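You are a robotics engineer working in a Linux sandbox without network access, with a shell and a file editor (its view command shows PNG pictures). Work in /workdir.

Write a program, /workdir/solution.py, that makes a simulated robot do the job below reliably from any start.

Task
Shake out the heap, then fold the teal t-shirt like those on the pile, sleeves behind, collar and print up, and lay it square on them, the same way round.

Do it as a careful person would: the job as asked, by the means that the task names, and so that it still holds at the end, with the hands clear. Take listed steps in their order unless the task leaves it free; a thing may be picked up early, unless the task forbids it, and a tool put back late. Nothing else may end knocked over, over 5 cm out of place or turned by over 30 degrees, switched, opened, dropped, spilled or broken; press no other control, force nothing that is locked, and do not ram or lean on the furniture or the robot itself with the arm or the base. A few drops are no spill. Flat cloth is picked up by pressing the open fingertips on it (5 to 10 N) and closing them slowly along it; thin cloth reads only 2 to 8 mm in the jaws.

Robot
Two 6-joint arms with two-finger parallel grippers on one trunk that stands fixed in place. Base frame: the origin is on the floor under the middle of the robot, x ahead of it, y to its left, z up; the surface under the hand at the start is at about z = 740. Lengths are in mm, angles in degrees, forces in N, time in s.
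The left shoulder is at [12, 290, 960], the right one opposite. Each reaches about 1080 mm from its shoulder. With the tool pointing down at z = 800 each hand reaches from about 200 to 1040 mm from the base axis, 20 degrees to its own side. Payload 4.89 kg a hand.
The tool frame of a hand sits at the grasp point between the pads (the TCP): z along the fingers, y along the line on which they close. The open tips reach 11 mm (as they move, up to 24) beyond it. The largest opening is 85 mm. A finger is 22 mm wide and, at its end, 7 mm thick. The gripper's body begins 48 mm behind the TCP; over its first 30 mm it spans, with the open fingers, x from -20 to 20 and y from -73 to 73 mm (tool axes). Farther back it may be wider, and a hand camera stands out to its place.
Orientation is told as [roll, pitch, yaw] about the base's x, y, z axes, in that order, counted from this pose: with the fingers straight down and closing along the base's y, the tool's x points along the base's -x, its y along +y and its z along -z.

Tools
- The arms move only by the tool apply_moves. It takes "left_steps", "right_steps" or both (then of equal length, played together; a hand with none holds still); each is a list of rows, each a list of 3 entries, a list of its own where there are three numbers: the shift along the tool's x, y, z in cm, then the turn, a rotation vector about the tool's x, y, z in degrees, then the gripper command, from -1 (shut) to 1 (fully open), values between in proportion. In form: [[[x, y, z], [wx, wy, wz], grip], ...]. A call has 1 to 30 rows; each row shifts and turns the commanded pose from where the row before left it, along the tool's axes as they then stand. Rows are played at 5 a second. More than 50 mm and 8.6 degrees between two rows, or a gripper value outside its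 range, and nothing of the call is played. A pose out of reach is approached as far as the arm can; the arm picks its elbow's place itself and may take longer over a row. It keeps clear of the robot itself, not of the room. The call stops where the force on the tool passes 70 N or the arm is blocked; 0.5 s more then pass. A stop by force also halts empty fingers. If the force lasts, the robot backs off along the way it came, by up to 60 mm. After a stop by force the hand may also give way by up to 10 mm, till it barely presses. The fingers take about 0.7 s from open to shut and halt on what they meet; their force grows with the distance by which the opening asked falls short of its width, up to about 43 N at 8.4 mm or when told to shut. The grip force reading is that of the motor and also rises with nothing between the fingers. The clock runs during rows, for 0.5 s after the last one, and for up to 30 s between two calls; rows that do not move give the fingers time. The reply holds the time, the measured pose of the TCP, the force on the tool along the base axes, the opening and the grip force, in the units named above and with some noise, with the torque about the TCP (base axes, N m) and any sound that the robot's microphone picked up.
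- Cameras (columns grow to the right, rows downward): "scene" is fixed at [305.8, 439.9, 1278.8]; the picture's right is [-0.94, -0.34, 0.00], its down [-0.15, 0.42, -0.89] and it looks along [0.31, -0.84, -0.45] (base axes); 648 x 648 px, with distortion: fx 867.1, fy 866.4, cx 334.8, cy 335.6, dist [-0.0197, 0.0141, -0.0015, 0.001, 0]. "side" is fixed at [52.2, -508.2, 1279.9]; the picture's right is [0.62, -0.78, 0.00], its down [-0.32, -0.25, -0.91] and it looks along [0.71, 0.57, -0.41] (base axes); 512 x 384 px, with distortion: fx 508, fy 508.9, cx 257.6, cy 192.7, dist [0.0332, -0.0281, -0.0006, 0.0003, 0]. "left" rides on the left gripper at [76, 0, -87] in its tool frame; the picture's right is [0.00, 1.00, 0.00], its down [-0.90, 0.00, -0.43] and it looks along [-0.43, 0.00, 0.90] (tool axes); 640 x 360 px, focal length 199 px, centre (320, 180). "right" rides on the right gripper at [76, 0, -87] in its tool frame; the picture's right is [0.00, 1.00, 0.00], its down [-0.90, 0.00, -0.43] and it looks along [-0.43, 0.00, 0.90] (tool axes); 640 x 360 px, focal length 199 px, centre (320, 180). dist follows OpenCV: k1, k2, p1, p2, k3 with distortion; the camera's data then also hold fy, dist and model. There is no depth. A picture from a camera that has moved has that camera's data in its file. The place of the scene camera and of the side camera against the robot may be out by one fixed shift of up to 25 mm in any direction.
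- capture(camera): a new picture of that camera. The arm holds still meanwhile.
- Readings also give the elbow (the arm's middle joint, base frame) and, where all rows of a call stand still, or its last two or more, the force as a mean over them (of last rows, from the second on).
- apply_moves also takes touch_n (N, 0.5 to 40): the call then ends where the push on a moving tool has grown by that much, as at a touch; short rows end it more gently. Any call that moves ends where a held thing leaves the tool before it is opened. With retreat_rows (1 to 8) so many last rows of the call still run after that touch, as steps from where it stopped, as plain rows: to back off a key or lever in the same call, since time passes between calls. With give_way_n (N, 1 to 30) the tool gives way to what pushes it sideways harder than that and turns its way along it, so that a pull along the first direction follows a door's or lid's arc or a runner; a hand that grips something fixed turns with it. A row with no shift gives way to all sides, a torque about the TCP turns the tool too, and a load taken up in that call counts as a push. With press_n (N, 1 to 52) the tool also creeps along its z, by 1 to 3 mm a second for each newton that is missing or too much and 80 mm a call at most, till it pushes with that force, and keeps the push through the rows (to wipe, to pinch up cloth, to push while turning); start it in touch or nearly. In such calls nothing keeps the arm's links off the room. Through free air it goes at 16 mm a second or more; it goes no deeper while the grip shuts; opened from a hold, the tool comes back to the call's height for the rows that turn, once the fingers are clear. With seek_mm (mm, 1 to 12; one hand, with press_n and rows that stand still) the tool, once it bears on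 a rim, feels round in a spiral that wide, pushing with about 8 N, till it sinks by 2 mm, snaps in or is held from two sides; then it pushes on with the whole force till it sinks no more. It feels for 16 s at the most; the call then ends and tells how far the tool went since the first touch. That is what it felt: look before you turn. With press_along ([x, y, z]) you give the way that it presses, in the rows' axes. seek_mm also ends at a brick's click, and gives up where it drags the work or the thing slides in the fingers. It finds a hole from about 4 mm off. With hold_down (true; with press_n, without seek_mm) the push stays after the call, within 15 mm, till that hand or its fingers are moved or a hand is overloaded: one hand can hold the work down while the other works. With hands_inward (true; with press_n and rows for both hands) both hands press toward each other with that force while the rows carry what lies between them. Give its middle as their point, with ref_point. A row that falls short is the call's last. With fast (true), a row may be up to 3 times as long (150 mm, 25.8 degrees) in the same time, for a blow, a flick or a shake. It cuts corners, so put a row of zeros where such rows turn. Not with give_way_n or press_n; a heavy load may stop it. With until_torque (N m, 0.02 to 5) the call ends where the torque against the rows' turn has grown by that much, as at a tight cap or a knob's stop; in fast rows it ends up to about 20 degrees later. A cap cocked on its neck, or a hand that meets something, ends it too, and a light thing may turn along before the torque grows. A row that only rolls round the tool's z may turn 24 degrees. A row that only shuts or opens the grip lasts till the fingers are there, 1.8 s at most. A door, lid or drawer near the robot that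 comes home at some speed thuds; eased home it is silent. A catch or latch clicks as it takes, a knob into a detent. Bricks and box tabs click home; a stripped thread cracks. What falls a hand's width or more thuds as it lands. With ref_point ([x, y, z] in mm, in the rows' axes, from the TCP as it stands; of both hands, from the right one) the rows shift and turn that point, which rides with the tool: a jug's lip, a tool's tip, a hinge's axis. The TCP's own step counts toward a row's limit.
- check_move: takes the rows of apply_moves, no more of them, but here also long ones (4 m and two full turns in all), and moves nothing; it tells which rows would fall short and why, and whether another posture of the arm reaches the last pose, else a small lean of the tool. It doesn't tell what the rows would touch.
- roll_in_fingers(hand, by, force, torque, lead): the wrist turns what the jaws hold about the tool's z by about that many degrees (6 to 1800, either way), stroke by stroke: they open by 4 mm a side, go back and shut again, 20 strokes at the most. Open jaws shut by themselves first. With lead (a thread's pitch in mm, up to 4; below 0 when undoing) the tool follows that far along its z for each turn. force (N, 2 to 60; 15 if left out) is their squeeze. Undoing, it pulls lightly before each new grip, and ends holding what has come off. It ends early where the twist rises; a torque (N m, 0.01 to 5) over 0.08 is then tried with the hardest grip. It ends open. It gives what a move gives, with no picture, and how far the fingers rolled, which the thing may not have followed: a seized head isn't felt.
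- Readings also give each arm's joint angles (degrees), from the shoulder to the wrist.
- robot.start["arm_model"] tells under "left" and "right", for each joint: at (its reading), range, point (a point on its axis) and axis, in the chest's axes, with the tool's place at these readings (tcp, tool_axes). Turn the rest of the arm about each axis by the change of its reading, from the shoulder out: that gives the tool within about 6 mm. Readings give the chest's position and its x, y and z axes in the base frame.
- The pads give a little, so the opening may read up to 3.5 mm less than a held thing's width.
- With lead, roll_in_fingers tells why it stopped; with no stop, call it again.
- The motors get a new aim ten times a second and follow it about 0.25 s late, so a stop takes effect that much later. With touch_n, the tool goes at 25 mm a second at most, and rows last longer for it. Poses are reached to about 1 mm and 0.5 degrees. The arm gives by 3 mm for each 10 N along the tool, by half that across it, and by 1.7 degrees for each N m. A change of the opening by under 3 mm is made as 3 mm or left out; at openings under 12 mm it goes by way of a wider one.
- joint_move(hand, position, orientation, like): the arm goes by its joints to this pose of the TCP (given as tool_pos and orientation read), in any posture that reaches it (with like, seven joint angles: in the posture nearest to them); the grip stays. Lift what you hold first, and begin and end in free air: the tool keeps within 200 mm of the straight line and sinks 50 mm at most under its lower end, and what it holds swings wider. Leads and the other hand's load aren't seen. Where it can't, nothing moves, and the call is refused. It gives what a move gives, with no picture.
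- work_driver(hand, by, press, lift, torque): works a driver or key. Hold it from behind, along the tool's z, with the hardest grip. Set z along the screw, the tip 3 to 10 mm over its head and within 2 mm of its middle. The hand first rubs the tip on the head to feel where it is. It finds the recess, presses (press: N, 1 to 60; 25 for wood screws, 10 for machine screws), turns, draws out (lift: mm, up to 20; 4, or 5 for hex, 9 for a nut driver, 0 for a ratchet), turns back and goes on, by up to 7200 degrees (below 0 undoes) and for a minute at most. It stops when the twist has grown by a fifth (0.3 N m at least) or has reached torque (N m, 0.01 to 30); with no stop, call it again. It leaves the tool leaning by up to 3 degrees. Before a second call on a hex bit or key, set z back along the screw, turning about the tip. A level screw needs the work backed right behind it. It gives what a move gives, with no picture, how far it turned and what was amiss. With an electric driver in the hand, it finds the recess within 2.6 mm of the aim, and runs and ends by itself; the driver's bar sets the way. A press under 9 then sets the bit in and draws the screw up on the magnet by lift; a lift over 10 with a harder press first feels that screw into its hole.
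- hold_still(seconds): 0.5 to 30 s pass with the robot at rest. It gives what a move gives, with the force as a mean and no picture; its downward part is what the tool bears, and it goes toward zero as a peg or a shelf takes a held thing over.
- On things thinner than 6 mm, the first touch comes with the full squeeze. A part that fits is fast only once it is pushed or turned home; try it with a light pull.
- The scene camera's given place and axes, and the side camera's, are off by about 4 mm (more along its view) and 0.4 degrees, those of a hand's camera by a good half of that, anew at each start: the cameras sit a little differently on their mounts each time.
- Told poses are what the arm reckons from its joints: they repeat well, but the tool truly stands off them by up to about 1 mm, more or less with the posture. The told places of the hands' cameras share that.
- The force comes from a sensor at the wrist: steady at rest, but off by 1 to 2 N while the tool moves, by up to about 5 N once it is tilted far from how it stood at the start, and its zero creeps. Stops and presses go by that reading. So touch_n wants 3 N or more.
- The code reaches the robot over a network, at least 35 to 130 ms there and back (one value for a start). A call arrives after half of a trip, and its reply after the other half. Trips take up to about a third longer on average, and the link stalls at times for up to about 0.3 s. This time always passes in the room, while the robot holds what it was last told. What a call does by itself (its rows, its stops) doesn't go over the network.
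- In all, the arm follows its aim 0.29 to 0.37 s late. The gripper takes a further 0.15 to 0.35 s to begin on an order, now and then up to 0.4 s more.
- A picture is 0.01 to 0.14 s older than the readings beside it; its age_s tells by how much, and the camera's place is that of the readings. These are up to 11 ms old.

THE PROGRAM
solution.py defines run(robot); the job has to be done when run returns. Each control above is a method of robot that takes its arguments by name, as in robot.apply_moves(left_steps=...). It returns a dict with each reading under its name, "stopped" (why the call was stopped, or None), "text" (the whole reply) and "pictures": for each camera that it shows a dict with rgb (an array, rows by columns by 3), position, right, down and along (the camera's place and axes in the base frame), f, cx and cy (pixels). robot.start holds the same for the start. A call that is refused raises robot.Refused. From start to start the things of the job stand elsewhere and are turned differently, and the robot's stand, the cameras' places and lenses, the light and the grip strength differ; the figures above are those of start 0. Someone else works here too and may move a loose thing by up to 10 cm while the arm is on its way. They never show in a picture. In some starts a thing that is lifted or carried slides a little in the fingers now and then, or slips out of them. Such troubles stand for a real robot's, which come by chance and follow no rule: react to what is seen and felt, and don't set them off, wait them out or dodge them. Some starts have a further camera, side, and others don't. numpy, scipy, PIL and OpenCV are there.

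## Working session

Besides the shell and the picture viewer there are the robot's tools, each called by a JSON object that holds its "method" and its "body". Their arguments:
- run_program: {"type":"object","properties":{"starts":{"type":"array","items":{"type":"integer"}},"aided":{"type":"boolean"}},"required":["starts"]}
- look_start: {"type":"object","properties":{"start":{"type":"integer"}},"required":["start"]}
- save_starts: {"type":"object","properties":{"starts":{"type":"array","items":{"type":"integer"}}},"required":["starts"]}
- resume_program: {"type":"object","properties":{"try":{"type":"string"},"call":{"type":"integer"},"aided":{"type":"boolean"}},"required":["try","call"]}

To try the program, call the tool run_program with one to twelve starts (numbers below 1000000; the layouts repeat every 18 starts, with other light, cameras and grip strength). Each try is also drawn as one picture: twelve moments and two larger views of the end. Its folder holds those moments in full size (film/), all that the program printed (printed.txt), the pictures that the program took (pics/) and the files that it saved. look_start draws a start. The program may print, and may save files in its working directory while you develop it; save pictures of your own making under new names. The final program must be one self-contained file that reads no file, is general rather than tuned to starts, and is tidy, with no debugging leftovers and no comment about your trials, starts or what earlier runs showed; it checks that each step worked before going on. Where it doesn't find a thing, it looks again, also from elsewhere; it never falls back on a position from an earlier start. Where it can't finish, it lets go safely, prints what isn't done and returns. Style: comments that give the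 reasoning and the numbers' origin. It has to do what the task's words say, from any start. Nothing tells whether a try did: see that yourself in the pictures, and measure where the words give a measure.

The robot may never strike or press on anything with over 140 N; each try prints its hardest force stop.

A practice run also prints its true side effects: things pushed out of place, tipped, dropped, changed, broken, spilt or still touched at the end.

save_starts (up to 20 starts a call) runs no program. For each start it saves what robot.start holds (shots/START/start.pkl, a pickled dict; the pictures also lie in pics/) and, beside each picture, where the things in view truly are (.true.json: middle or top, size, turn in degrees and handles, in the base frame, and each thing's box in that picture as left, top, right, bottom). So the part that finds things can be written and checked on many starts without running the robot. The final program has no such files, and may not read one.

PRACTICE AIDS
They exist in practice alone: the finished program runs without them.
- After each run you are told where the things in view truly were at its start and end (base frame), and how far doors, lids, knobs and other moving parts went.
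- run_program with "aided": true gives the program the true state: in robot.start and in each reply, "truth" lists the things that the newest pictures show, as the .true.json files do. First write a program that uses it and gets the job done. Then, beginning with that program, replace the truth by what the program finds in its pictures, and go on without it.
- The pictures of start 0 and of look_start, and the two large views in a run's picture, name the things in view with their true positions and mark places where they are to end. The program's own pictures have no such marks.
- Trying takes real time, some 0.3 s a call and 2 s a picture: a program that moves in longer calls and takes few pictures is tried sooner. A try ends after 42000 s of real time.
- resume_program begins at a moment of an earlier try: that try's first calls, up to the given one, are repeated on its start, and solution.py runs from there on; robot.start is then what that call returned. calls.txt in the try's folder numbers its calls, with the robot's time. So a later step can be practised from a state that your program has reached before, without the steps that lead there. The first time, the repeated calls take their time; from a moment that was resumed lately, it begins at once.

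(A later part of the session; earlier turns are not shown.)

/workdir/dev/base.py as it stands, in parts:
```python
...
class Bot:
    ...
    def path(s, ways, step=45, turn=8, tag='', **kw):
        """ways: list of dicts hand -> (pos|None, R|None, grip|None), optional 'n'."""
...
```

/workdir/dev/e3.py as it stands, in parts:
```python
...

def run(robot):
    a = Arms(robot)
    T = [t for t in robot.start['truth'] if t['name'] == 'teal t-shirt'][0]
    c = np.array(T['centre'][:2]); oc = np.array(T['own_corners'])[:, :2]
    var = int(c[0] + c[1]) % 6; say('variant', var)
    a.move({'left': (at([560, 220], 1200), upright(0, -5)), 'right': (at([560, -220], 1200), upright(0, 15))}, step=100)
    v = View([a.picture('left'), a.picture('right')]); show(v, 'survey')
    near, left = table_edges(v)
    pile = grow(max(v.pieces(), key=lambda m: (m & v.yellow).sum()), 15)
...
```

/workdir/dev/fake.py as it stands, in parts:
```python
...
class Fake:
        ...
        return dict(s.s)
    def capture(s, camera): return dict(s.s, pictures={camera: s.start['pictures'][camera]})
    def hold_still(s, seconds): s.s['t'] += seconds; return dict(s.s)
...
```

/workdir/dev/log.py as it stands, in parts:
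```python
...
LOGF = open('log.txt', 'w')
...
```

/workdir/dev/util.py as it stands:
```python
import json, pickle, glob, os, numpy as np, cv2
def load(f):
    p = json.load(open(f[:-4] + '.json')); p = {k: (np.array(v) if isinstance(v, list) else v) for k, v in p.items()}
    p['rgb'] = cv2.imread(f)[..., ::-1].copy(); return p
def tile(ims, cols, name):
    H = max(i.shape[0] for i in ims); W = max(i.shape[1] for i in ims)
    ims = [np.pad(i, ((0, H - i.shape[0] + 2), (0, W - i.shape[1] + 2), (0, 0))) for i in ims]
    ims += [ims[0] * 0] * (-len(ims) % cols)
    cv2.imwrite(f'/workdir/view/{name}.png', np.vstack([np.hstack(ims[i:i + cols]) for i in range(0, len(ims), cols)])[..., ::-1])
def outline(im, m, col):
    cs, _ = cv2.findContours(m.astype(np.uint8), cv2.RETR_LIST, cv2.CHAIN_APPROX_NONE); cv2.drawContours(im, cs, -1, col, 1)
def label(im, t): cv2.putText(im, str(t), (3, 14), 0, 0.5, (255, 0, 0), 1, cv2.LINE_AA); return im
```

{"method": "run_program", "body": {"starts": [0,1,2,3,5,6,9,10,11,12,13,14], "aided": true}}

```text
start 0: the program crashed; ended at 2 s after 2 calls; force stops 0; side effects: none; picture: runs/004_start0/film.png
truly, at the start (base frame, mm): teal t-shirt middle [637.0, -92.0, 775.0], its own corners (two of the hem, then the upper outer ends) [[684.0, -138.0, 741.0], [620.0, -110.0, 741.0], [603.0, 9.0, 741.0], [662.0, -54.0, 741.0]], the middle of its top edge [651.0, -69.0, 816.0], 17% lying open; folded teal t-shirt middle [505.0, -430.0, 771.0], turned -80.0 degrees; folded teal t-shirt middle [517.0, -418.0, 750.0], turned -83.0 degrees
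truly, at the end (base frame, mm): teal t-shirt middle [637.0, -92.0, 775.0], its own corners (two of the hem, then the upper outer ends) [[684.0, -138.0, 741.0], [620.0, -110.0, 741.0], [603.0, 9.0, 741.0], [662.0, -54.0, 741.0]], the middle of its top edge [651.0, -69.0, 816.0], 17% lying open
Traceback (most recent call last):
  File "solution.py", line 257, in run
    v = View([a.picture('left'), a.picture('right')]); show(v, 'survey')
              ~~~~~~~~~^^^^^^^^
  File "solution.py", line 190, in picture
    LOGP(self, hand, reply)
    ~~~~^^^^^^^^^^^^^^^^^^^
  File "solution.py", line 217, in LOGP
    TRUTH.update(t); print(f"  pic {hand} t={reply['t']}", [np.round(t[k]).astype(int).tolist() for k in ('own_corners', 'neck')], t['lies_open'], t['top_z'], file=LOGF, flush=True)
                                             ~~~~~^^^^^
KeyError: 't'

start 1: the program crashed; ended at 1 s after 2 calls; force stops 0; side effects: none; picture: runs/004_start1/film.png
truly, at the start (base frame, mm): teal t-shirt middle [505.0, 48.0, 775.0], its own corners (two of the hem, then the upper outer ends) [[516.0, -16.0, 741.0], [481.0, 44.0, 741.0], [536.0, 150.0, 741.0], [547.0, 64.0, 741.0]], the middle of its top edge [529.0, 60.0, 816.0], 17% lying open; folded teal t-shirt middle [428.0, -237.0, 771.0], turned -68.0 degrees; folded teal t-shirt middle [437.0, -227.0, 750.0], turned -71.0 degrees
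truly, at the end (base frame, mm): teal t-shirt middle [505.0, 48.0, 775.0], its own corners (two of the hem, then the upper outer ends) [[516.0, -16.0, 741.0], [481.0, 44.0, 741.0], [536.0, 150.0, 741.0], [547.0, 64.0, 741.0]], the middle of its top edge [529.0, 60.0, 816.0], 17% lying open
Traceback (most recent call last):
  File "solution.py", line 257, in run
    v = View([a.picture('left'), a.picture('right')]); show(v, 'survey')
              ~~~~~~~~~^^^^^^^^
  File "solution.py", line 190, in picture
    LOGP(self, hand, reply)
    ~~~~^^^^^^^^^^^^^^^^^^^
  File "solution.py", line 217, in LOGP
    TRUTH.update(t); print(f"  pic {hand} t={reply['t']}", [np.round(t[k]).astype(int).tolist() for k in ('own_corners', 'neck')], t['lies_open'], t['top_z'], file=LOGF, flush=True)
                                             ~~~~~^^^^^
KeyError: 't'

start 2: the program crashed; ended at 2 s after 2 calls; force stops 0; side effects: none; picture: runs/004_start2/film.png
truly, at the start (base frame, mm): teal t-shirt middle [544.0, -22.0, 775.0], its own corners (two of the hem, then the upper outer ends) [[576.0, -79.0, 741.0], [523.0, -34.0, 741.0], [541.0, 84.0, 741.0], [579.0, 7.0, 741.0]], the middle of its top edge [564.0, -3.0, 816.0], 17% lying open; folded teal t-shirt middle [474.0, -446.0, 771.0], turned -76.0 degrees; folded teal t-shirt middle [484.0, -433.0, 750.0], turned -79.0 degrees
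truly, at the end (base frame, mm): teal t-shirt middle [544.0, -22.0, 775.0], its own corners (two of the hem, then the upper outer ends) [[576.0, -79.0, 741.0], [523.0, -34.0, 741.0], [541.0, 84.0, 741.0], [579.0, 7.0, 741.0]], the middle of its top edge [564.0, -3.0, 816.0], 17% lying open
Traceback (most recent call last):
  File "solution.py", line 257, in run
    v = View([a.picture('left'), a.picture('right')]); show(v, 'survey')
              ~~~~~~~~~^^^^^^^^
  File "solution.py", line 190, in picture
    LOGP(self, hand, reply)
    ~~~~^^^^^^^^^^^^^^^^^^^
  File "solution.py", line 217, in LOGP
    TRUTH.update(t); print(f"  pic {hand} t={reply['t']}", [np.round(t[k]).astype(int).tolist() for k in ('own_corners', 'neck')], t['lies_open'], t['top_z'], file=LOGF, flush=True)
                                             ~~~~~^^^^^
KeyError: 't'

start 3: the program crashed; ended at 1 s after 2 calls; force stops 0; side effects: none; picture: runs/004_start3/film.png
truly, at the start (base frame, mm): teal t-shirt middle [527.0, -72.0, 775.0], its own corners (two of the hem, then the upper outer ends) [[565.0, -124.0, 741.0], [507.0, -86.0, 741.0], [512.0, 34.0, 741.0], [558.0, -39.0, 741.0]], the middle of its top edge [544.0, -51.0, 816.0], 17% lying open; folded teal t-shirt middle [457.0, -426.0, 771.0], turned -107.0 degrees; folded teal t-shirt middle [467.0, -426.0, 750.0], turned -110.0 degrees; yellow filament refill middle [953.0, -625.0, 815.0], turned -95.0 degrees
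truly, at the end (base frame, mm): teal t-shirt middle [527.0, -72.0, 775.0], its own corners (two of the hem, then the upper outer ends) [[565.0, -124.0, 741.0], [507.0, -86.0, 741.0], [512.0, 34.0, 741.0], [558.0, -39.0, 741.0]], the middle of its top edge [544.0, -51.0, 816.0], 17% lying open
Traceback (most recent call last):
  File "solution.py", line 257, in run
    v = View([a.picture('left'), a.picture('right')]); show(v, 'survey')
              ~~~~~~~~~^^^^^^^^
  File "solution.py", line 190, in picture
    LOGP(self, hand, reply)
    ~~~~^^^^^^^^^^^^^^^^^^^
  File "solution.py", line 217, in LOGP
    TRUTH.update(t); print(f"  pic {hand} t={reply['t']}", [np.round(t[k]).astype(int).tolist() for k in ('own_corners', 'neck')], t['lies_open'], t['top_z'], file=LOGF, flush=True)
                                             ~~~~~^^^^^
KeyError: 't'

start 5: the program crashed; ended at 2 s after 2 calls; force stops 0; side effects: none; picture: runs/004_start5/film.png
truly, at the start (base frame, mm): teal t-shirt middle [670.0, 117.0, 775.0], its own corners (two of the hem, then the upper outer ends) [[703.0, 61.0, 741.0], [649.0, 104.0, 741.0], [665.0, 223.0, 741.0], [705.0, 147.0, 741.0]], the middle of its top edge [689.0, 136.0, 816.0], 17% lying open; folded teal t-shirt middle [617.0, -282.0, 771.0], turned -91.0 degrees; folded teal t-shirt middle [625.0, -280.0, 750.0], turned -94.0 degrees
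truly, at the end (base frame, mm): teal t-shirt middle [670.0, 117.0, 775.0], its own corners (two of the hem, then the upper outer ends) [[703.0, 61.0, 741.0], [649.0, 104.0, 741.0], [665.0, 223.0, 741.0], [705.0, 147.0, 741.0]], the middle of its top edge [689.0, 136.0, 816.0], 17% lying open
Traceback (most recent call last):
  File "solution.py", line 257, in run
    v = View([a.picture('left'), a.picture('right')]); show(v, 'survey')
              ~~~~~~~~~^^^^^^^^
  File "solution.py", line 190, in picture
    LOGP(self, hand, reply)
    ~~~~^^^^^^^^^^^^^^^^^^^
  File "solution.py", line 217, in LOGP
    TRUTH.update(t); print(f"  pic {hand} t={reply['t']}", [np.round(t[k]).astype(int).tolist() for k in ('own_corners', 'neck')], t['lies_open'], t['top_z'], file=LOGF, flush=True)
                                             ~~~~~^^^^^
KeyError: 't'

start 6: the program crashed; ended at 2 s after 2 calls; force stops 0; side effects: none; picture: runs/004_start6/film.png
truly, at the start (base frame, mm): teal t-shirt middle [664.0, 0.0, 775.0], its own corners (two of the hem, then the upper outer ends) [[681.0, -63.0, 741.0], [640.0, -6.0, 741.0], [685.0, 104.0, 741.0], [704.0, 20.0, 741.0]], the middle of its top edge [687.0, 14.0, 816.0], 17% lying open; folded teal t-shirt middle [499.0, -291.0, 771.0], turned -90.0 degrees; folded teal t-shirt middle [508.0, -287.0, 750.0], turned -92.0 degrees
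truly, at the end (base frame, mm): teal t-shirt middle [664.0, 0.0, 775.0], its own corners (two of the hem, then the upper outer ends) [[681.0, -63.0, 741.0], [640.0, -6.0, 741.0], [685.0, 104.0, 741.0], [704.0, 20.0, 741.0]], the middle of its top edge [687.0, 14.0, 816.0], 17% lying open
Traceback (most recent call last):
  File "solution.py", line 257, in run
    v = View([a.picture('left'), a.picture('right')]); show(v, 'survey')
              ~~~~~~~~~^^^^^^^^
  File "solution.py", line 190, in picture
    LOGP(self, hand, reply)
    ~~~~^^^^^^^^^^^^^^^^^^^
  File "solution.py", line 217, in LOGP
    TRUTH.update(t); print(f"  pic {hand} t={reply['t']}", [np.round(t[k]).astype(int).tolist() for k in ('own_corners', 'neck')], t['lies_open'], t['top_z'], file=LOGF, flush=True)
                                             ~~~~~^^^^^
KeyError: 't'

start 9: the program crashed; ended at 1 s after 2 calls; force stops 0; side effects: none; picture: runs/004_start9/film.png
truly, at the start (base frame, mm): teal t-shirt middle [534.0, 88.0, 775.0], its own corners (two of the hem, then the upper outer ends) [[580.0, 43.0, 741.0], [517.0, 71.0, 741.0], [501.0, 190.0, 741.0], [559.0, 126.0, 741.0]], the middle of its top edge [547.0, 112.0, 816.0], 17% lying open; folded teal t-shirt middle [478.0, -337.0, 771.0], turned -73.0 degrees; folded teal t-shirt middle [487.0, -324.0, 750.0], turned -76.0 degrees
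truly, at the end (base frame, mm): teal t-shirt middle [534.0, 88.0, 775.0], its own corners (two of the hem, then the upper outer ends) [[580.0, 43.0, 741.0], [517.0, 71.0, 741.0], [501.0, 190.0, 741.0], [559.0, 126.0, 741.0]], the middle of its top edge [547.0, 112.0, 816.0], 17% lying open
Traceback (most recent call last):
  File "solution.py", line 257, in run
    v = View([a.picture('left'), a.picture('right')]); show(v, 'survey')
              ~~~~~~~~~^^^^^^^^
  File "solution.py", line 190, in picture
    LOGP(self, hand, reply)
    ~~~~^^^^^^^^^^^^^^^^^^^
  File "solution.py", line 217, in LOGP
    TRUTH.update(t); print(f"  pic {hand} t={reply['t']}", [np.round(t[k]).astype(int).tolist() for k in ('own_corners', 'neck')], t['lies_open'], t['top_z'], file=LOGF, flush=True)
                                             ~~~~~^^^^^
KeyError: 't'

start 10: the program crashed; ended at 1 s after 2 calls; force stops 0; side effects: none; picture: runs/004_start10/film.png
truly, at the start (base frame, mm): teal t-shirt middle [585.0, 129.0, 775.0], its own corners (two of the hem, then the upper outer ends) [[629.0, 81.0, 741.0], [567.0, 112.0, 741.0], [556.0, 231.0, 741.0], [611.0, 165.0, 741.0]], the middle of its top edge [599.0, 152.0, 816.0], 17% lying open; folded teal t-shirt middle [499.0, -312.0, 771.0], turned -87.0 degrees; folded teal t-shirt middle [510.0, -305.0, 750.0], turned -89.0 degrees
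truly, at the end (base frame, mm): teal t-shirt middle [585.0, 129.0, 775.0], its own corners (two of the hem, then the upper outer ends) [[629.0, 81.0, 741.0], [567.0, 112.0, 741.0], [556.0, 231.0, 741.0], [611.0, 165.0, 741.0]], the middle of its top edge [599.0, 152.0, 816.0], 17% lying open
Traceback (most recent call last):
  File "solution.py", line 257, in run
    v = View([a.picture('left'), a.picture('right')]); show(v, 'survey')
              ~~~~~~~~~^^^^^^^^
  File "solution.py", line 190, in picture
    LOGP(self, hand, reply)
    ~~~~^^^^^^^^^^^^^^^^^^^
  File "solution.py", line 217, in LOGP
    TRUTH.update(t); print(f"  pic {hand} t={reply['t']}", [np.round(t[k]).astype(int).tolist() for k in ('own_corners', 'neck')], t['lies_open'], t['top_z'], file=LOGF, flush=True)
                                             ~~~~~^^^^^
KeyError: 't'

start 11: the program crashed; ended at 2 s after 2 calls; force stops 0; side effects: none; picture: runs/004_start11/film.png
truly, at the start (base frame, mm): teal t-shirt middle [569.0, -56.0, 775.0], its own corners (two of the hem, then the upper outer ends) [[600.0, -113.0, 741.0], [547.0, -67.0, 741.0], [566.0, 51.0, 741.0], [604.0, -27.0, 741.0]], the middle of its top edge [589.0, -37.0, 816.0], 17% lying open; folded teal t-shirt middle [478.0, -449.0, 771.0], turned -84.0 degrees; folded teal t-shirt middle [490.0, -440.0, 750.0], turned -86.0 degrees
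truly, at the end (base frame, mm): teal t-shirt middle [569.0, -56.0, 775.0], its own corners (two of the hem, then the upper outer ends) [[600.0, -113.0, 741.0], [547.0, -67.0, 741.0], [566.0, 51.0, 741.0], [604.0, -27.0, 741.0]], the middle of its top edge [589.0, -37.0, 816.0], 17% lying open
Traceback (most recent call last):
  File "solution.py", line 257, in run
    v = View([a.picture('left'), a.picture('right')]); show(v, 'survey')
              ~~~~~~~~~^^^^^^^^
  File "solution.py", line 190, in picture
    LOGP(self, hand, reply)
    ~~~~^^^^^^^^^^^^^^^^^^^
  File "solution.py", line 217, in LOGP
    TRUTH.update(t); print(f"  pic {hand} t={reply['t']}", [np.round(t[k]).astype(int).tolist() for k in ('own_corners', 'neck')], t['lies_open'], t['top_z'], file=LOGF, flush=True)
                                             ~~~~~^^^^^
KeyError: 't'

start 12: the program crashed; ended at 2 s after 2 calls; force stops 0; side effects: none; picture: runs/004_start12/film.png
truly, at the start (base frame, mm): teal t-shirt middle [601.0, -35.0, 775.0], its own corners (two of the hem, then the upper outer ends) [[617.0, -98.0, 741.0], [578.0, -41.0, 741.0], [625.0, 68.0, 741.0], [642.0, -16.0, 741.0]], the middle of its top edge [625.0, -22.0, 816.0], 17% lying open; folded teal t-shirt middle [563.0, -320.0, 771.0], turned -93.0 degrees; folded teal t-shirt middle [572.0, -320.0, 750.0], turned -96.0 degrees
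truly, at the end (base frame, mm): teal t-shirt middle [601.0, -35.0, 775.0], its own corners (two of the hem, then the upper outer ends) [[617.0, -98.0, 741.0], [578.0, -41.0, 741.0], [625.0, 68.0, 741.0], [642.0, -16.0, 741.0]], the middle of its top edge [625.0, -22.0, 816.0], 17% lying open
Traceback (most recent call last):
  File "solution.py", line 257, in run
    v = View([a.picture('left'), a.picture('right')]); show(v, 'survey')
              ~~~~~~~~~^^^^^^^^
  File "solution.py", line 190, in picture
    LOGP(self, hand, reply)
    ~~~~^^^^^^^^^^^^^^^^^^^
  File "solution.py", line 217, in LOGP
    TRUTH.update(t); print(f"  pic {hand} t={reply['t']}", [np.round(t[k]).astype(int).tolist() for k in ('own_corners', 'neck')], t['lies_open'], t['top_z'], file=LOGF, flush=True)
                                             ~~~~~^^^^^
KeyError: 't'

start 13: the program crashed; ended at 1 s after 2 calls; force stops 0; side effects: none; picture: runs/004_start13/film.png
truly, at the start (base frame, mm): teal t-shirt middle [658.0, 4.0, 775.0], its own corners (two of the hem, then the upper outer ends) [[688.0, -54.0, 741.0], [636.0, -7.0, 741.0], [657.0, 110.0, 741.0], [693.0, 32.0, 741.0]], the middle of its top edge [678.0, 23.0, 816.0], 17% lying open; folded teal t-shirt middle [570.0, -289.0, 771.0], turned -74.0 degrees; folded teal t-shirt middle [579.0, -276.0, 750.0], turned -77.0 degrees
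truly, at the end (base frame, mm): teal t-shirt middle [658.0, 4.0, 775.0], its own corners (two of the hem, then the upper outer ends) [[688.0, -54.0, 741.0], [636.0, -7.0, 741.0], [657.0, 110.0, 741.0], [693.0, 32.0, 741.0]], the middle of its top edge [678.0, 23.0, 816.0], 17% lying open
Traceback (most recent call last):
  File "solution.py", line 257, in run
    v = View([a.picture('left'), a.picture('right')]); show(v, 'survey')
              ~~~~~~~~~^^^^^^^^
  File "solution.py", line 190, in picture
    LOGP(self, hand, reply)
    ~~~~^^^^^^^^^^^^^^^^^^^
  File "solution.py", line 217, in LOGP
    TRUTH.update(t); print(f"  pic {hand} t={reply['t']}", [np.round(t[k]).astype(int).tolist() for k in ('own_corners', 'neck')], t['lies_open'], t['top_z'], file=LOGF, flush=True)
                                             ~~~~~^^^^^
KeyError: 't'

start 14: the program crashed; ended at 2 s after 2 calls; force stops 0; side effects: none; picture: runs/004_start14/film.png
truly, at the start (base frame, mm): teal t-shirt middle [616.0, 13.0, 775.0], its own corners (two of the hem, then the upper outer ends) [[646.0, -45.0, 741.0], [594.0, 2.0, 741.0], [617.0, 119.0, 741.0], [652.0, 40.0, 741.0]], the middle of its top edge [636.0, 31.0, 816.0], 17% lying open; folded teal t-shirt middle [486.0, -269.0, 771.0], turned -77.0 degrees; folded teal t-shirt middle [496.0, -256.0, 750.0], turned -80.0 degrees
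truly, at the end (base frame, mm): teal t-shirt middle [616.0, 13.0, 775.0], its own corners (two of the hem, then the upper outer ends) [[646.0, -45.0, 741.0], [594.0, 2.0, 741.0], [617.0, 119.0, 741.0], [652.0, 40.0, 741.0]], the middle of its top edge [636.0, 31.0, 816.0], 17% lying open
Traceback (most recent call last):
  File "solution.py", line 257, in run
    v = View([a.picture('left'), a.picture('right')]); show(v, 'survey')
              ~~~~~~~~~^^^^^^^^
  File "solution.py", line 190, in picture
    LOGP(self, hand, reply)
    ~~~~^^^^^^^^^^^^^^^^^^^
  File "solution.py", line 217, in LOGP
    TRUTH.update(t); print(f"  pic {hand} t={reply['t']}", [np.round(t[k]).astype(int).tolist() for k in ('own_corners', 'neck')], t['lies_open'], t['top_z'], file=LOGF, flush=True)
                                             ~~~~~^^^^^
KeyError: 't'
```

```bash
cd /workdir; sed -i "s/t={reply\['t'\]}/t={a.state['t']}/" dev/log.py
sed -i "s/def capture(s, camera): return dict(s.s, pictures=/def capture(s, camera): return dict(truth=s.start['truth'], pictures=/" dev/fake.py
sed -i "s/        self.state.update(reply)\n        LOGP/        LOGP/" dev/arms.py
cat >> dev/log.py <<'E'
def guarded(f):
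    def g(robot):
        import traceback
        try: f(robot)
        except Exception as e:
            traceback.print_exc(file=LOGF); LOGF.flush(); print('EXC', repr(e)[:150])
    return g
E
sed -i 's/^def run(robot):/@guarded\ndef run(robot):/' dev/e3.py
cat dev/see.py dev/arms.py dev/log.py dev/e3.py > solution.py; python3 dev/fake.py 12 | tail -3; cat runs/004_start0/log.txt; rm -rf runs/004_*
```

```text
  pic right t=40.4 [[[617, -98, 741], [578, -41, 741], [625, 68, 741], [642, -16, 741]], [625, -22, 816]] 0.17 842.0
  pic scene t=40.4 [[[617, -98, 741], [578, -41, 741], [625, 68, 741], [642, -16, 741]], [625, -22, 816]] 0.17 842.0

variant 5
  [    2] t=2.2   | l [560, 219, 1200] [0, -5, 0] F[0.7, -0.1, -0.2] o85.1 | r [560, -220, 1200] [0, 15, 0] F[-0.5, -0.2, 0.3] o85.1
```

{"method": "run_program", "body": {"starts": [0,1,2,3,5,6,9,10,11,12,13,14], "aided": true}}

```text
start 0: the program ran to its end; ended at 60 s after 34 calls; force stops 0; side effects: none; picture: runs/005_start0/film.png
truly, at the start (base frame, mm): teal t-shirt middle [637.0, -92.0, 775.0], its own corners (two of the hem, then the upper outer ends) [[684.0, -138.0, 741.0], [620.0, -110.0, 741.0], [603.0, 9.0, 741.0], [662.0, -54.0, 741.0]], the middle of its top edge [651.0, -69.0, 816.0], 17% lying open; folded teal t-shirt middle [505.0, -430.0, 771.0], turned -80.0 degrees; folded teal t-shirt middle [517.0, -418.0, 750.0], turned -83.0 degrees
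truly, at the end (base frame, mm): teal t-shirt middle [547.0, 6.0, 748.0], its own corners (two of the hem, then the upper outer ends) [[722.0, -165.0, 742.0], [779.0, 175.0, 754.0], [403.0, 196.0, 751.0], [424.0, -228.0, 761.0]], the middle of its top edge [518.0, 11.0, 746.0], 70% lying open
done

start 1: the program ran to its end; ended at 65 s after 34 calls; force stops 0; side effects: none; picture: runs/005_start1/film.png
truly, at the start (base frame, mm): teal t-shirt middle [505.0, 48.0, 775.0], its own corners (two of the hem, then the upper outer ends) [[516.0, -16.0, 741.0], [481.0, 44.0, 741.0], [536.0, 150.0, 741.0], [547.0, 64.0, 741.0]], the middle of its top edge [529.0, 60.0, 816.0], 17% lying open; folded teal t-shirt middle [428.0, -237.0, 771.0], turned -68.0 degrees; folded teal t-shirt middle [437.0, -227.0, 750.0], turned -71.0 degrees
truly, at the end (base frame, mm): teal t-shirt middle [463.0, 201.0, 748.0], its own corners (two of the hem, then the upper outer ends) [[676.0, 34.0, 742.0], [671.0, 372.0, 743.0], [306.0, 373.0, 751.0], [330.0, -48.0, 756.0]], the middle of its top edge [430.0, 209.0, 751.0], 70% lying open
done

start 2: the program ran to its end; ended at 62 s after 34 calls; force stops 0; side effects: none; picture: runs/005_start2/film.png
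truly, at the start (base frame, mm): teal t-shirt middle [544.0, -22.0, 775.0], its own corners (two of the hem, then the upper outer ends) [[576.0, -79.0, 741.0], [523.0, -34.0, 741.0], [541.0, 84.0, 741.0], [579.0, 7.0, 741.0]], the middle of its top edge [564.0, -3.0, 816.0], 17% lying open; folded teal t-shirt middle [474.0, -446.0, 771.0], turned -76.0 degrees; folded teal t-shirt middle [484.0, -433.0, 750.0], turned -79.0 degrees
truly, at the end (base frame, mm): teal t-shirt middle [463.0, 15.0, 748.0], its own corners (two of the hem, then the upper outer ends) [[675.0, -154.0, 742.0], [672.0, 170.0, 743.0], [303.0, 195.0, 750.0], [334.0, -230.0, 755.0]], the middle of its top edge [423.0, 23.0, 747.0], 70% lying open
done

start 3: the program ran to its end; ended at 61 s after 34 calls; force stops 0; side effects: none; picture: runs/005_start3/film.png
truly, at the start (base frame, mm): teal t-shirt middle [527.0, -72.0, 775.0], its own corners (two of the hem, then the upper outer ends) [[565.0, -124.0, 741.0], [507.0, -86.0, 741.0], [512.0, 34.0, 741.0], [558.0, -39.0, 741.0]], the middle of its top edge [544.0, -51.0, 816.0], 17% lying open; folded teal t-shirt middle [457.0, -426.0, 771.0], turned -107.0 degrees; folded teal t-shirt middle [467.0, -426.0, 750.0], turned -110.0 degrees; yellow filament refill middle [953.0, -625.0, 815.0], turned -95.0 degrees
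truly, at the end (base frame, mm): teal t-shirt middle [439.0, 21.0, 747.0], its own corners (two of the hem, then the upper outer ends) [[615.0, -102.0, 742.0], [647.0, 204.0, 752.0], [308.0, 201.0, 748.0], [307.0, -211.0, 760.0]], the middle of its top edge [430.0, 14.0, 746.0], 68% lying open
done

start 5: the program ran to its end; ended at 59 s after 34 calls; force stops 0; side effects: none; picture: runs/005_start5/film.png
truly, at the start (base frame, mm): teal t-shirt middle [670.0, 117.0, 775.0], its own corners (two of the hem, then the upper outer ends) [[703.0, 61.0, 741.0], [649.0, 104.0, 741.0], [665.0, 223.0, 741.0], [705.0, 147.0, 741.0]], the middle of its top edge [689.0, 136.0, 816.0], 17% lying open; folded teal t-shirt middle [617.0, -282.0, 771.0], turned -91.0 degrees; folded teal t-shirt middle [625.0, -280.0, 750.0], turned -94.0 degrees
truly, at the end (base frame, mm): teal t-shirt middle [612.0, 136.0, 747.0], its own corners (two of the hem, then the upper outer ends) [[780.0, -22.0, 741.0], [834.0, 313.0, 747.0], [450.0, 324.0, 748.0], [480.0, -108.0, 755.0]], the middle of its top edge [583.0, 142.0, 750.0], 70% lying open
done

start 6: the program ran to its end; ended at 60 s after 34 calls; force stops 0; side effects: none; picture: runs/005_start6/film.png
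truly, at the start (base frame, mm): teal t-shirt middle [664.0, 0.0, 775.0], its own corners (two of the hem, then the upper outer ends) [[681.0, -63.0, 741.0], [640.0, -6.0, 741.0], [685.0, 104.0, 741.0], [704.0, 20.0, 741.0]], the middle of its top edge [687.0, 14.0, 816.0], 17% lying open; folded teal t-shirt middle [499.0, -291.0, 771.0], turned -90.0 degrees; folded teal t-shirt middle [508.0, -287.0, 750.0], turned -92.0 degrees
truly, at the end (base frame, mm): teal t-shirt middle [547.0, 105.0, 747.0], its own corners (two of the hem, then the upper outer ends) [[775.0, -83.0, 745.0], [778.0, 267.0, 752.0], [391.0, 305.0, 746.0], [434.0, -110.0, 752.0]], the middle of its top edge [520.0, 116.0, 746.0], 72% lying open
done

start 9: the program ran to its end; ended at 61 s after 34 calls; force stops 0; side effects: none; picture: runs/005_start9/film.png
truly, at the start (base frame, mm): teal t-shirt middle [534.0, 88.0, 775.0], its own corners (two of the hem, then the upper outer ends) [[580.0, 43.0, 741.0], [517.0, 71.0, 741.0], [501.0, 190.0, 741.0], [559.0, 126.0, 741.0]], the middle of its top edge [547.0, 112.0, 816.0], 17% lying open; folded teal t-shirt middle [478.0, -337.0, 771.0], turned -73.0 degrees; folded teal t-shirt middle [487.0, -324.0, 750.0], turned -76.0 degrees
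truly, at the end (base frame, mm): teal t-shirt middle [450.0, 89.0, 748.0], its own corners (two of the hem, then the upper outer ends) [[629.0, -81.0, 741.0], [677.0, 253.0, 742.0], [295.0, 280.0, 741.0], [331.0, -145.0, 758.0]], the middle of its top edge [424.0, 97.0, 746.0], 69% lying open
done

start 10: the program ran to its end; ended at 59 s after 34 calls; force stops 0; side effects: none; picture: runs/005_start10/film.png
truly, at the start (base frame, mm): teal t-shirt middle [585.0, 129.0, 775.0], its own corners (two of the hem, then the upper outer ends) [[629.0, 81.0, 741.0], [567.0, 112.0, 741.0], [556.0, 231.0, 741.0], [611.0, 165.0, 741.0]], the middle of its top edge [599.0, 152.0, 816.0], 17% lying open; folded teal t-shirt middle [499.0, -312.0, 771.0], turned -87.0 degrees; folded teal t-shirt middle [510.0, -305.0, 750.0], turned -89.0 degrees
truly, at the end (base frame, mm): teal t-shirt middle [508.0, 105.0, 748.0], its own corners (two of the hem, then the upper outer ends) [[699.0, -62.0, 742.0], [708.0, 263.0, 742.0], [353.0, 288.0, 750.0], [373.0, -140.0, 758.0]], the middle of its top edge [470.0, 114.0, 748.0], 70% lying open
done

start 11: the program ran to its end; ended at 62 s after 34 calls; force stops 0; side effects: none; picture: runs/005_start11/film.png
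truly, at the start (base frame, mm): teal t-shirt middle [569.0, -56.0, 775.0], its own corners (two of the hem, then the upper outer ends) [[600.0, -113.0, 741.0], [547.0, -67.0, 741.0], [566.0, 51.0, 741.0], [604.0, -27.0, 741.0]], the middle of its top edge [589.0, -37.0, 816.0], 17% lying open; folded teal t-shirt middle [478.0, -449.0, 771.0], turned -84.0 degrees; folded teal t-shirt middle [490.0, -440.0, 750.0], turned -86.0 degrees
truly, at the end (base frame, mm): teal t-shirt middle [452.0, 1.0, 747.0], its own corners (two of the hem, then the upper outer ends) [[613.0, -174.0, 742.0], [680.0, 149.0, 742.0], [308.0, 195.0, 749.0], [348.0, -217.0, 755.0]], the middle of its top edge [424.0, 16.0, 746.0], 69% lying open
done

start 12: the program ran to its end; ended at 61 s after 34 calls; force stops 0; side effects: none; picture: runs/005_start12/film.png
truly, at the start (base frame, mm): teal t-shirt middle [601.0, -35.0, 775.0], its own corners (two of the hem, then the upper outer ends) [[617.0, -98.0, 741.0], [578.0, -41.0, 741.0], [625.0, 68.0, 741.0], [642.0, -16.0, 741.0]], the middle of its top edge [625.0, -22.0, 816.0], 17% lying open; folded teal t-shirt middle [563.0, -320.0, 771.0], turned -93.0 degrees; folded teal t-shirt middle [572.0, -320.0, 750.0], turned -96.0 degrees
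truly, at the end (base frame, mm): teal t-shirt middle [607.0, 96.0, 748.0], its own corners (two of the hem, then the upper outer ends) [[756.0, -70.0, 742.0], [779.0, 266.0, 742.0], [450.0, 269.0, 749.0], [475.0, -143.0, 752.0]], the middle of its top edge [581.0, 108.0, 749.0], 63% lying open
done

start 13: the program ran to its end; ended at 55 s after 34 calls; force stops 0; side effects: none; picture: runs/005_start13/film.png
truly, at the start (base frame, mm): teal t-shirt middle [658.0, 4.0, 775.0], its own corners (two of the hem, then the upper outer ends) [[688.0, -54.0, 741.0], [636.0, -7.0, 741.0], [657.0, 110.0, 741.0], [693.0, 32.0, 741.0]], the middle of its top edge [678.0, 23.0, 816.0], 17% lying open; folded teal t-shirt middle [570.0, -289.0, 771.0], turned -74.0 degrees; folded teal t-shirt middle [579.0, -276.0, 750.0], turned -77.0 degrees
truly, at the end (base frame, mm): teal t-shirt middle [607.0, 145.0, 747.0], its own corners (two of the hem, then the upper outer ends) [[841.0, -42.0, 742.0], [830.0, 315.0, 752.0], [449.0, 328.0, 750.0], [478.0, -94.0, 756.0]], the middle of its top edge [584.0, 156.0, 749.0], 71% lying open
done

start 14: the program ran to its end; ended at 62 s after 34 calls; force stops 0; side effects: none; picture: runs/005_start14/film.png
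truly, at the start (base frame, mm): teal t-shirt middle [616.0, 13.0, 775.0], its own corners (two of the hem, then the upper outer ends) [[646.0, -45.0, 741.0], [594.0, 2.0, 741.0], [617.0, 119.0, 741.0], [652.0, 40.0, 741.0]], the middle of its top edge [636.0, 31.0, 816.0], 17% lying open; folded teal t-shirt middle [486.0, -269.0, 771.0], turned -77.0 degrees; folded teal t-shirt middle [496.0, -256.0, 750.0], turned -80.0 degrees
truly, at the end (base frame, mm): teal t-shirt middle [501.0, 144.0, 747.0], its own corners (two of the hem, then the upper outer ends) [[715.0, -29.0, 742.0], [730.0, 313.0, 750.0], [357.0, 336.0, 748.0], [369.0, -87.0, 761.0]], the middle of its top edge [474.0, 152.0, 746.0], 71% lying open
done
```

```bash
cd /workdir; cut -c1-230 runs/005_start0/log.txt; tail -qn3 runs/005_*/log.txt | grep '\[ ' | cut -c1-18 | tr '\n' ' '; grep -h -E 'variant|strip|apex|span' runs/005_*/log.txt | tr '\n' ' ' | sed 's/variant/\nvariant/g' | sed -E 's/(\.[0-9])[0-9]+/\1/g'
cat > dev/mv.py <<'E'
import sys; sys.path.insert(0,'/workdir/dev')
from util import *
# usage: mv.py out cols size scale pattern...   crops plan views round the shirt
out,cols,size,scale=sys.argv[1],int(sys.argv[2]),int(sys.argv[3]),float(sys.argv[4]); ims=[]
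import re
for f in sys.argv[5:]:
    im=cv2.imread(f)[...,::-1].astype(int); m=(im[...,1]-im[...,0]>35)&(im[...,1]>im[...,2])
    n,lab,st,ce=cv2.connectedComponentsWithStats(m.astype(np.uint8)); k=[i for i in range(1,n) if st[i,4]>2500] or [0]
    k=min(k,key=lambda i:ce[i][0]); cx,cy=st[k,0]+st[k,2]//2,st[k,1]+st[k,3]//2
    im=np.pad(im.astype(np.uint8),((size,size),(size,size),(0,0)))[cy+size//2:cy+size//2+size,cx+size//2:cx+size//2+size]
    im=cv2.resize(im,None,fx=scale,fy=scale,interpolation=cv2.INTER_CUBIC)
    ims.append(label(im,re.sub(r'runs/|_start|\.png','  ',f)))
tile(ims,cols,out)
E
python3 dev/mv.py a 4 300 1.5 runs/005_*/v*flat.png;  python3 dev/mv.py b 6 290 1 runs/005_*/v*strip.png runs/005_*/v*diag.png
```

```text
variant 5
  [    1] t=1.3   | l [559, 221, 1200] [0, -5, 0] F[-0.1, -0.8, -0.1] o85.1 | r [560, -220, 1200] [0, 15, 0] F[-0.8, -0.3, 0.1] o85.1
  pic left t=1.3 [[[684, -138, 741], [620, -110, 741], [603, 9, 741], [662, -54, 741]], [651, -69, 816]] 0.17 842.0
  pic right t=1.3 [[[684, -138, 741], [620, -110, 741], [603, 9, 741], [662, -54, 741]], [651, -69, 816]] 0.17 842.0
table 338.0 510.0 cy 0
  [    5] t=3.5   | l [622, -92, 1018] [0, 0, 0] F[0.4, -0.7, -0.2] o85.1 | r [560, -220, 1200] [0, 15, 0] F[-0.8, -0.2, 0.1] o85.1
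  pic left t=3.5 [[[684, -138, 741], [620, -110, 741], [603, 9, 741], [662, -54, 741]], [651, -69, 816]] 0.17 842.0
  [   21] t=6.2   | l [610, -9, 744] [0, 0, -71] F[0.2, -0.4, 0.4] o55.0 | r [560, -219, 1200] [0, 15, 0] F[-0.4, -0.1, 0.3] o85.1
  [  160] t=9.4 {'press_n': 7.0}  | l [610, -9, 744] [0, 0, -72] F[-0.7, 0.4, 9.0] o4.8 | r [559, -219, 1200] [0, 15, 0] F[-0.7, -0.2, 0.1] o85.1
  [  248] t=11.9   | l [557, -130, 1267] [-2, -12, -30] F[0.0, -0.6, -0.8] o4.5 | r [450, -331, 1150] [0, 0, 0] F[0.4, -0.1, 0.4] o85.1
  [  301] t=13.8   | l [558, -129, 1266] [-2, -11, -29] F[0.4, -0.6, -0.5] o4.5 | r [450, -331, 1150] [0, 0, 0] F[-0.2, -0.3, -0.2] o85.1
  [  425] t=17.5   | l [558, 400, 766] [0, 0, 0] F[0.3, -1.0, -0.1] o4.5 | r [450, -330, 1151] [0, 0, 0] F[0.0, -0.1, -0.4] o85.1
  [  508] t=19.8   | l [558, 399, 765] [0, 0, 0] F[0.2, -0.8, 0.0] o4.5 | r [543, -21, 1131] [0, 0, 0] F[0.1, -0.2, -0.3] o85.1
  pic right t=19.8 [[[541, -52, 742], [588, 153, 743], [535, 399, 769], [645, -17, 749]], [687, 248, 742]] 0.39 789.0
strip length 464.04897756270384
  [  631] t=23.2   | l [558, 399, 766] [0, 0, 0] F[0.3, -0.6, 0.4] o4.5 | r [570, -47, 744] [0, 0, 92] F[0.3, -0.3, 0.1] o55.7
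  [  862] t=29.3 {'press_n': 7.0}  | l [558, 399, 766] [0, 0, 0] F[0.4, -0.8, 0.0] o4.5 | r [570, -46, 743] [0, 0, 92] F[-1.6, -0.8, 7.1] o6.1
  [  968] t=32.3   | l [739, 225, 1079] [0, 0, 0] F[0.2, -1.3, -0.6] o4.5 | r [736, -225, 1077] [0, 0, 0] F[-0.1, 1.3, -0.6] o5.8
  pic left t=32.3 [[[747, -220, 1047], [757, -44, 858], [716, 226, 1082], [798, -131, 816]], [809, 128, 924]] 0.18 1108.0
  pic right t=32.3 [[[747, -220, 1047], [753, -44, 858], [716, 226, 1082], [788, -131, 815]], [806, 128, 923]] 0.18 1108.0
  [ 1067] t=35.2   | l [738, 225, 1079] [0, 0, 0] F[0.1, -1.7, 0.4] o4.5 | r [737, -226, 1077] [0, 0, 0] F[-0.7, 1.4, -0.4] o5.8
  [ 1153] t=37.7   | l [417, 226, 766] [0, 0, 0] F[0.7, -1.3, 0.0] o4.5 | r [417, -226, 765] [0, 0, 0] F[0.0, 0.9, -0.2] o5.8
  [ 1208] t=39.3   | l [418, 226, 766] [0, 0, 0] F[0.5, -0.9, 0.2] o4.5 | r [417, -226, 765] [0, 0, 0] F[0.1, -0.1, -0.1] o49.6
  [ 1264] t=41.0   | l [418, 226, 766] [0, 0, 0] F[0.2, -0.4, 0.2] o4.5 | r [568, -40, 1170] [0, 0, 0] F[-0.3, -0.2, -0.6] o85.1
  pic right t=41.0 [[[437, -223, 748], [643, -40, 741], [395, 226, 769], [695, -135, 747]], [599, 131, 742]] 0.54 789.0
apex 276.7581853549226 316.93752625450935 span 452.18607362977224
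  [ 1355] t=43.5   | l [418, 226, 766] [0, 0, 0] F[0.2, -0.2, -0.2] o4.5 | r [679, -89, 744] [0, 0, 40] F[-0.3, -0.1, 0.4] o44.8
  [ 1490] t=46.8 {'press_n': 7.0}  | l [418, 226, 766] [0, 0, 0] F[0.4, -0.4, -0.2] o4.5 | r [680, -88, 741] [0, 0, 40] F[-2.9, 1.0, 7.6] o3.2
span 411.1834171163082
  [ 1582] t=49.4   | l [779, 193, 1169] [0, 0, 0] F[0.0, -1.2, -0.5] o4.5 | r [776, -192, 1169] [0, 0, 0] F[-0.1, 0.6, -0.5] o3.2
  pic left t=49.4 [[[784, -153, 789], [869, 168, 823], [757, 193, 1172], [773, -210, 1153]], [827, 17, 1095]] 0.16 1193.0
  pic right t=49.4 [[[773, -152, 788], [862, 168, 821], [757, 193, 1172], [774, -210, 1152]], [832, 16, 1097]] 0.17 1193.0
  [ 1650] t=51.6   | l [779, 193, 1170] [0, 0, 0] F[0.3, -0.5, -0.3] o4.5 | r [775, -191, 1169] [0, 0, 0] F[-0.4, 0.1, 0.1] o3.2
  [ 1772] t=54.9   | l [427, 193, 755] [0, 0, 0] F[0.7, 0.0, 0.4] o4.5 | r [427, -193, 754] [0, 0, 0] F[0.1, 0.3, 0.0] o3.2
  [ 1824] t=56.5   | l [427, 193, 755] [0, 0, 0] F[0.2, 0.2, 0.3] o49.9 | r [427, -193, 755] [0, 0, 0] F[0.1, 0.2, 0.3] o50.6
  [ 1849] t=59.3   | l [590, 131, 1199] [0, 0, 0] F[0.3, 0.2, -0.2] o85.1 | r [590, -130, 1200] [0, 0, 0] F[-0.1, -0.2, -0.7] o85.1
  pic left t=59.3 [[[722, -165, 742], [779, 175, 754], [403, 196, 751], [424, -228, 761]], [518, 11, 746]] 0.7 782.0
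  pic right t=59.3 [[[722, -165, 742], [779, 175, 754], [403, 196, 751], [424, -228, 761]], [518, 11, 746]] 0.7 782.0
  pic scene t=59.3 [[[722, -165, 742], [779, 175, 754], [403, 196, 751], [424, -228, 761]], [518, 11, 746]] 0.7 782.0

variant 5 strip length 464.0 apex 276.7 316.9 span 452.1 span 411.1 
variant 1 strip length 477.3 apex 286.7 316.3 span 464.2 span 416.7 
variant 0 strip length 499.1 apex 308.1 299.8 span 484.2 span 419.0 
variant 3 strip length 498.9 apex 307.1 301.0 span 484.5 span 418.9 
variant 2 strip length 498.6 apex 319.7 303.4 span 484.6 span 429.6 
variant 2 strip length 513.3 apex 313.1 306.1 span 499.0 span 427.2 
variant 5 strip length 464.4 apex 267.2 326.2 span 451.2 span 412.1 
variant 0 strip length 503.5 apex 312.5 300.7 span 489.6 span 422.4 
variant 5 strip length 444.5 apex 322.7 272.8 span 429.6 span 411.5 
variant 1 strip length 500.6 apex 304.9 301.7 span 486.5 span 418.3 
variant 4 strip length 479.4 apex 288.4 307.0 span 465.2 span 411.0 
variant 4 strip length 509.1 apex 305.9 304.2 span 495.1 span 420.8 
```

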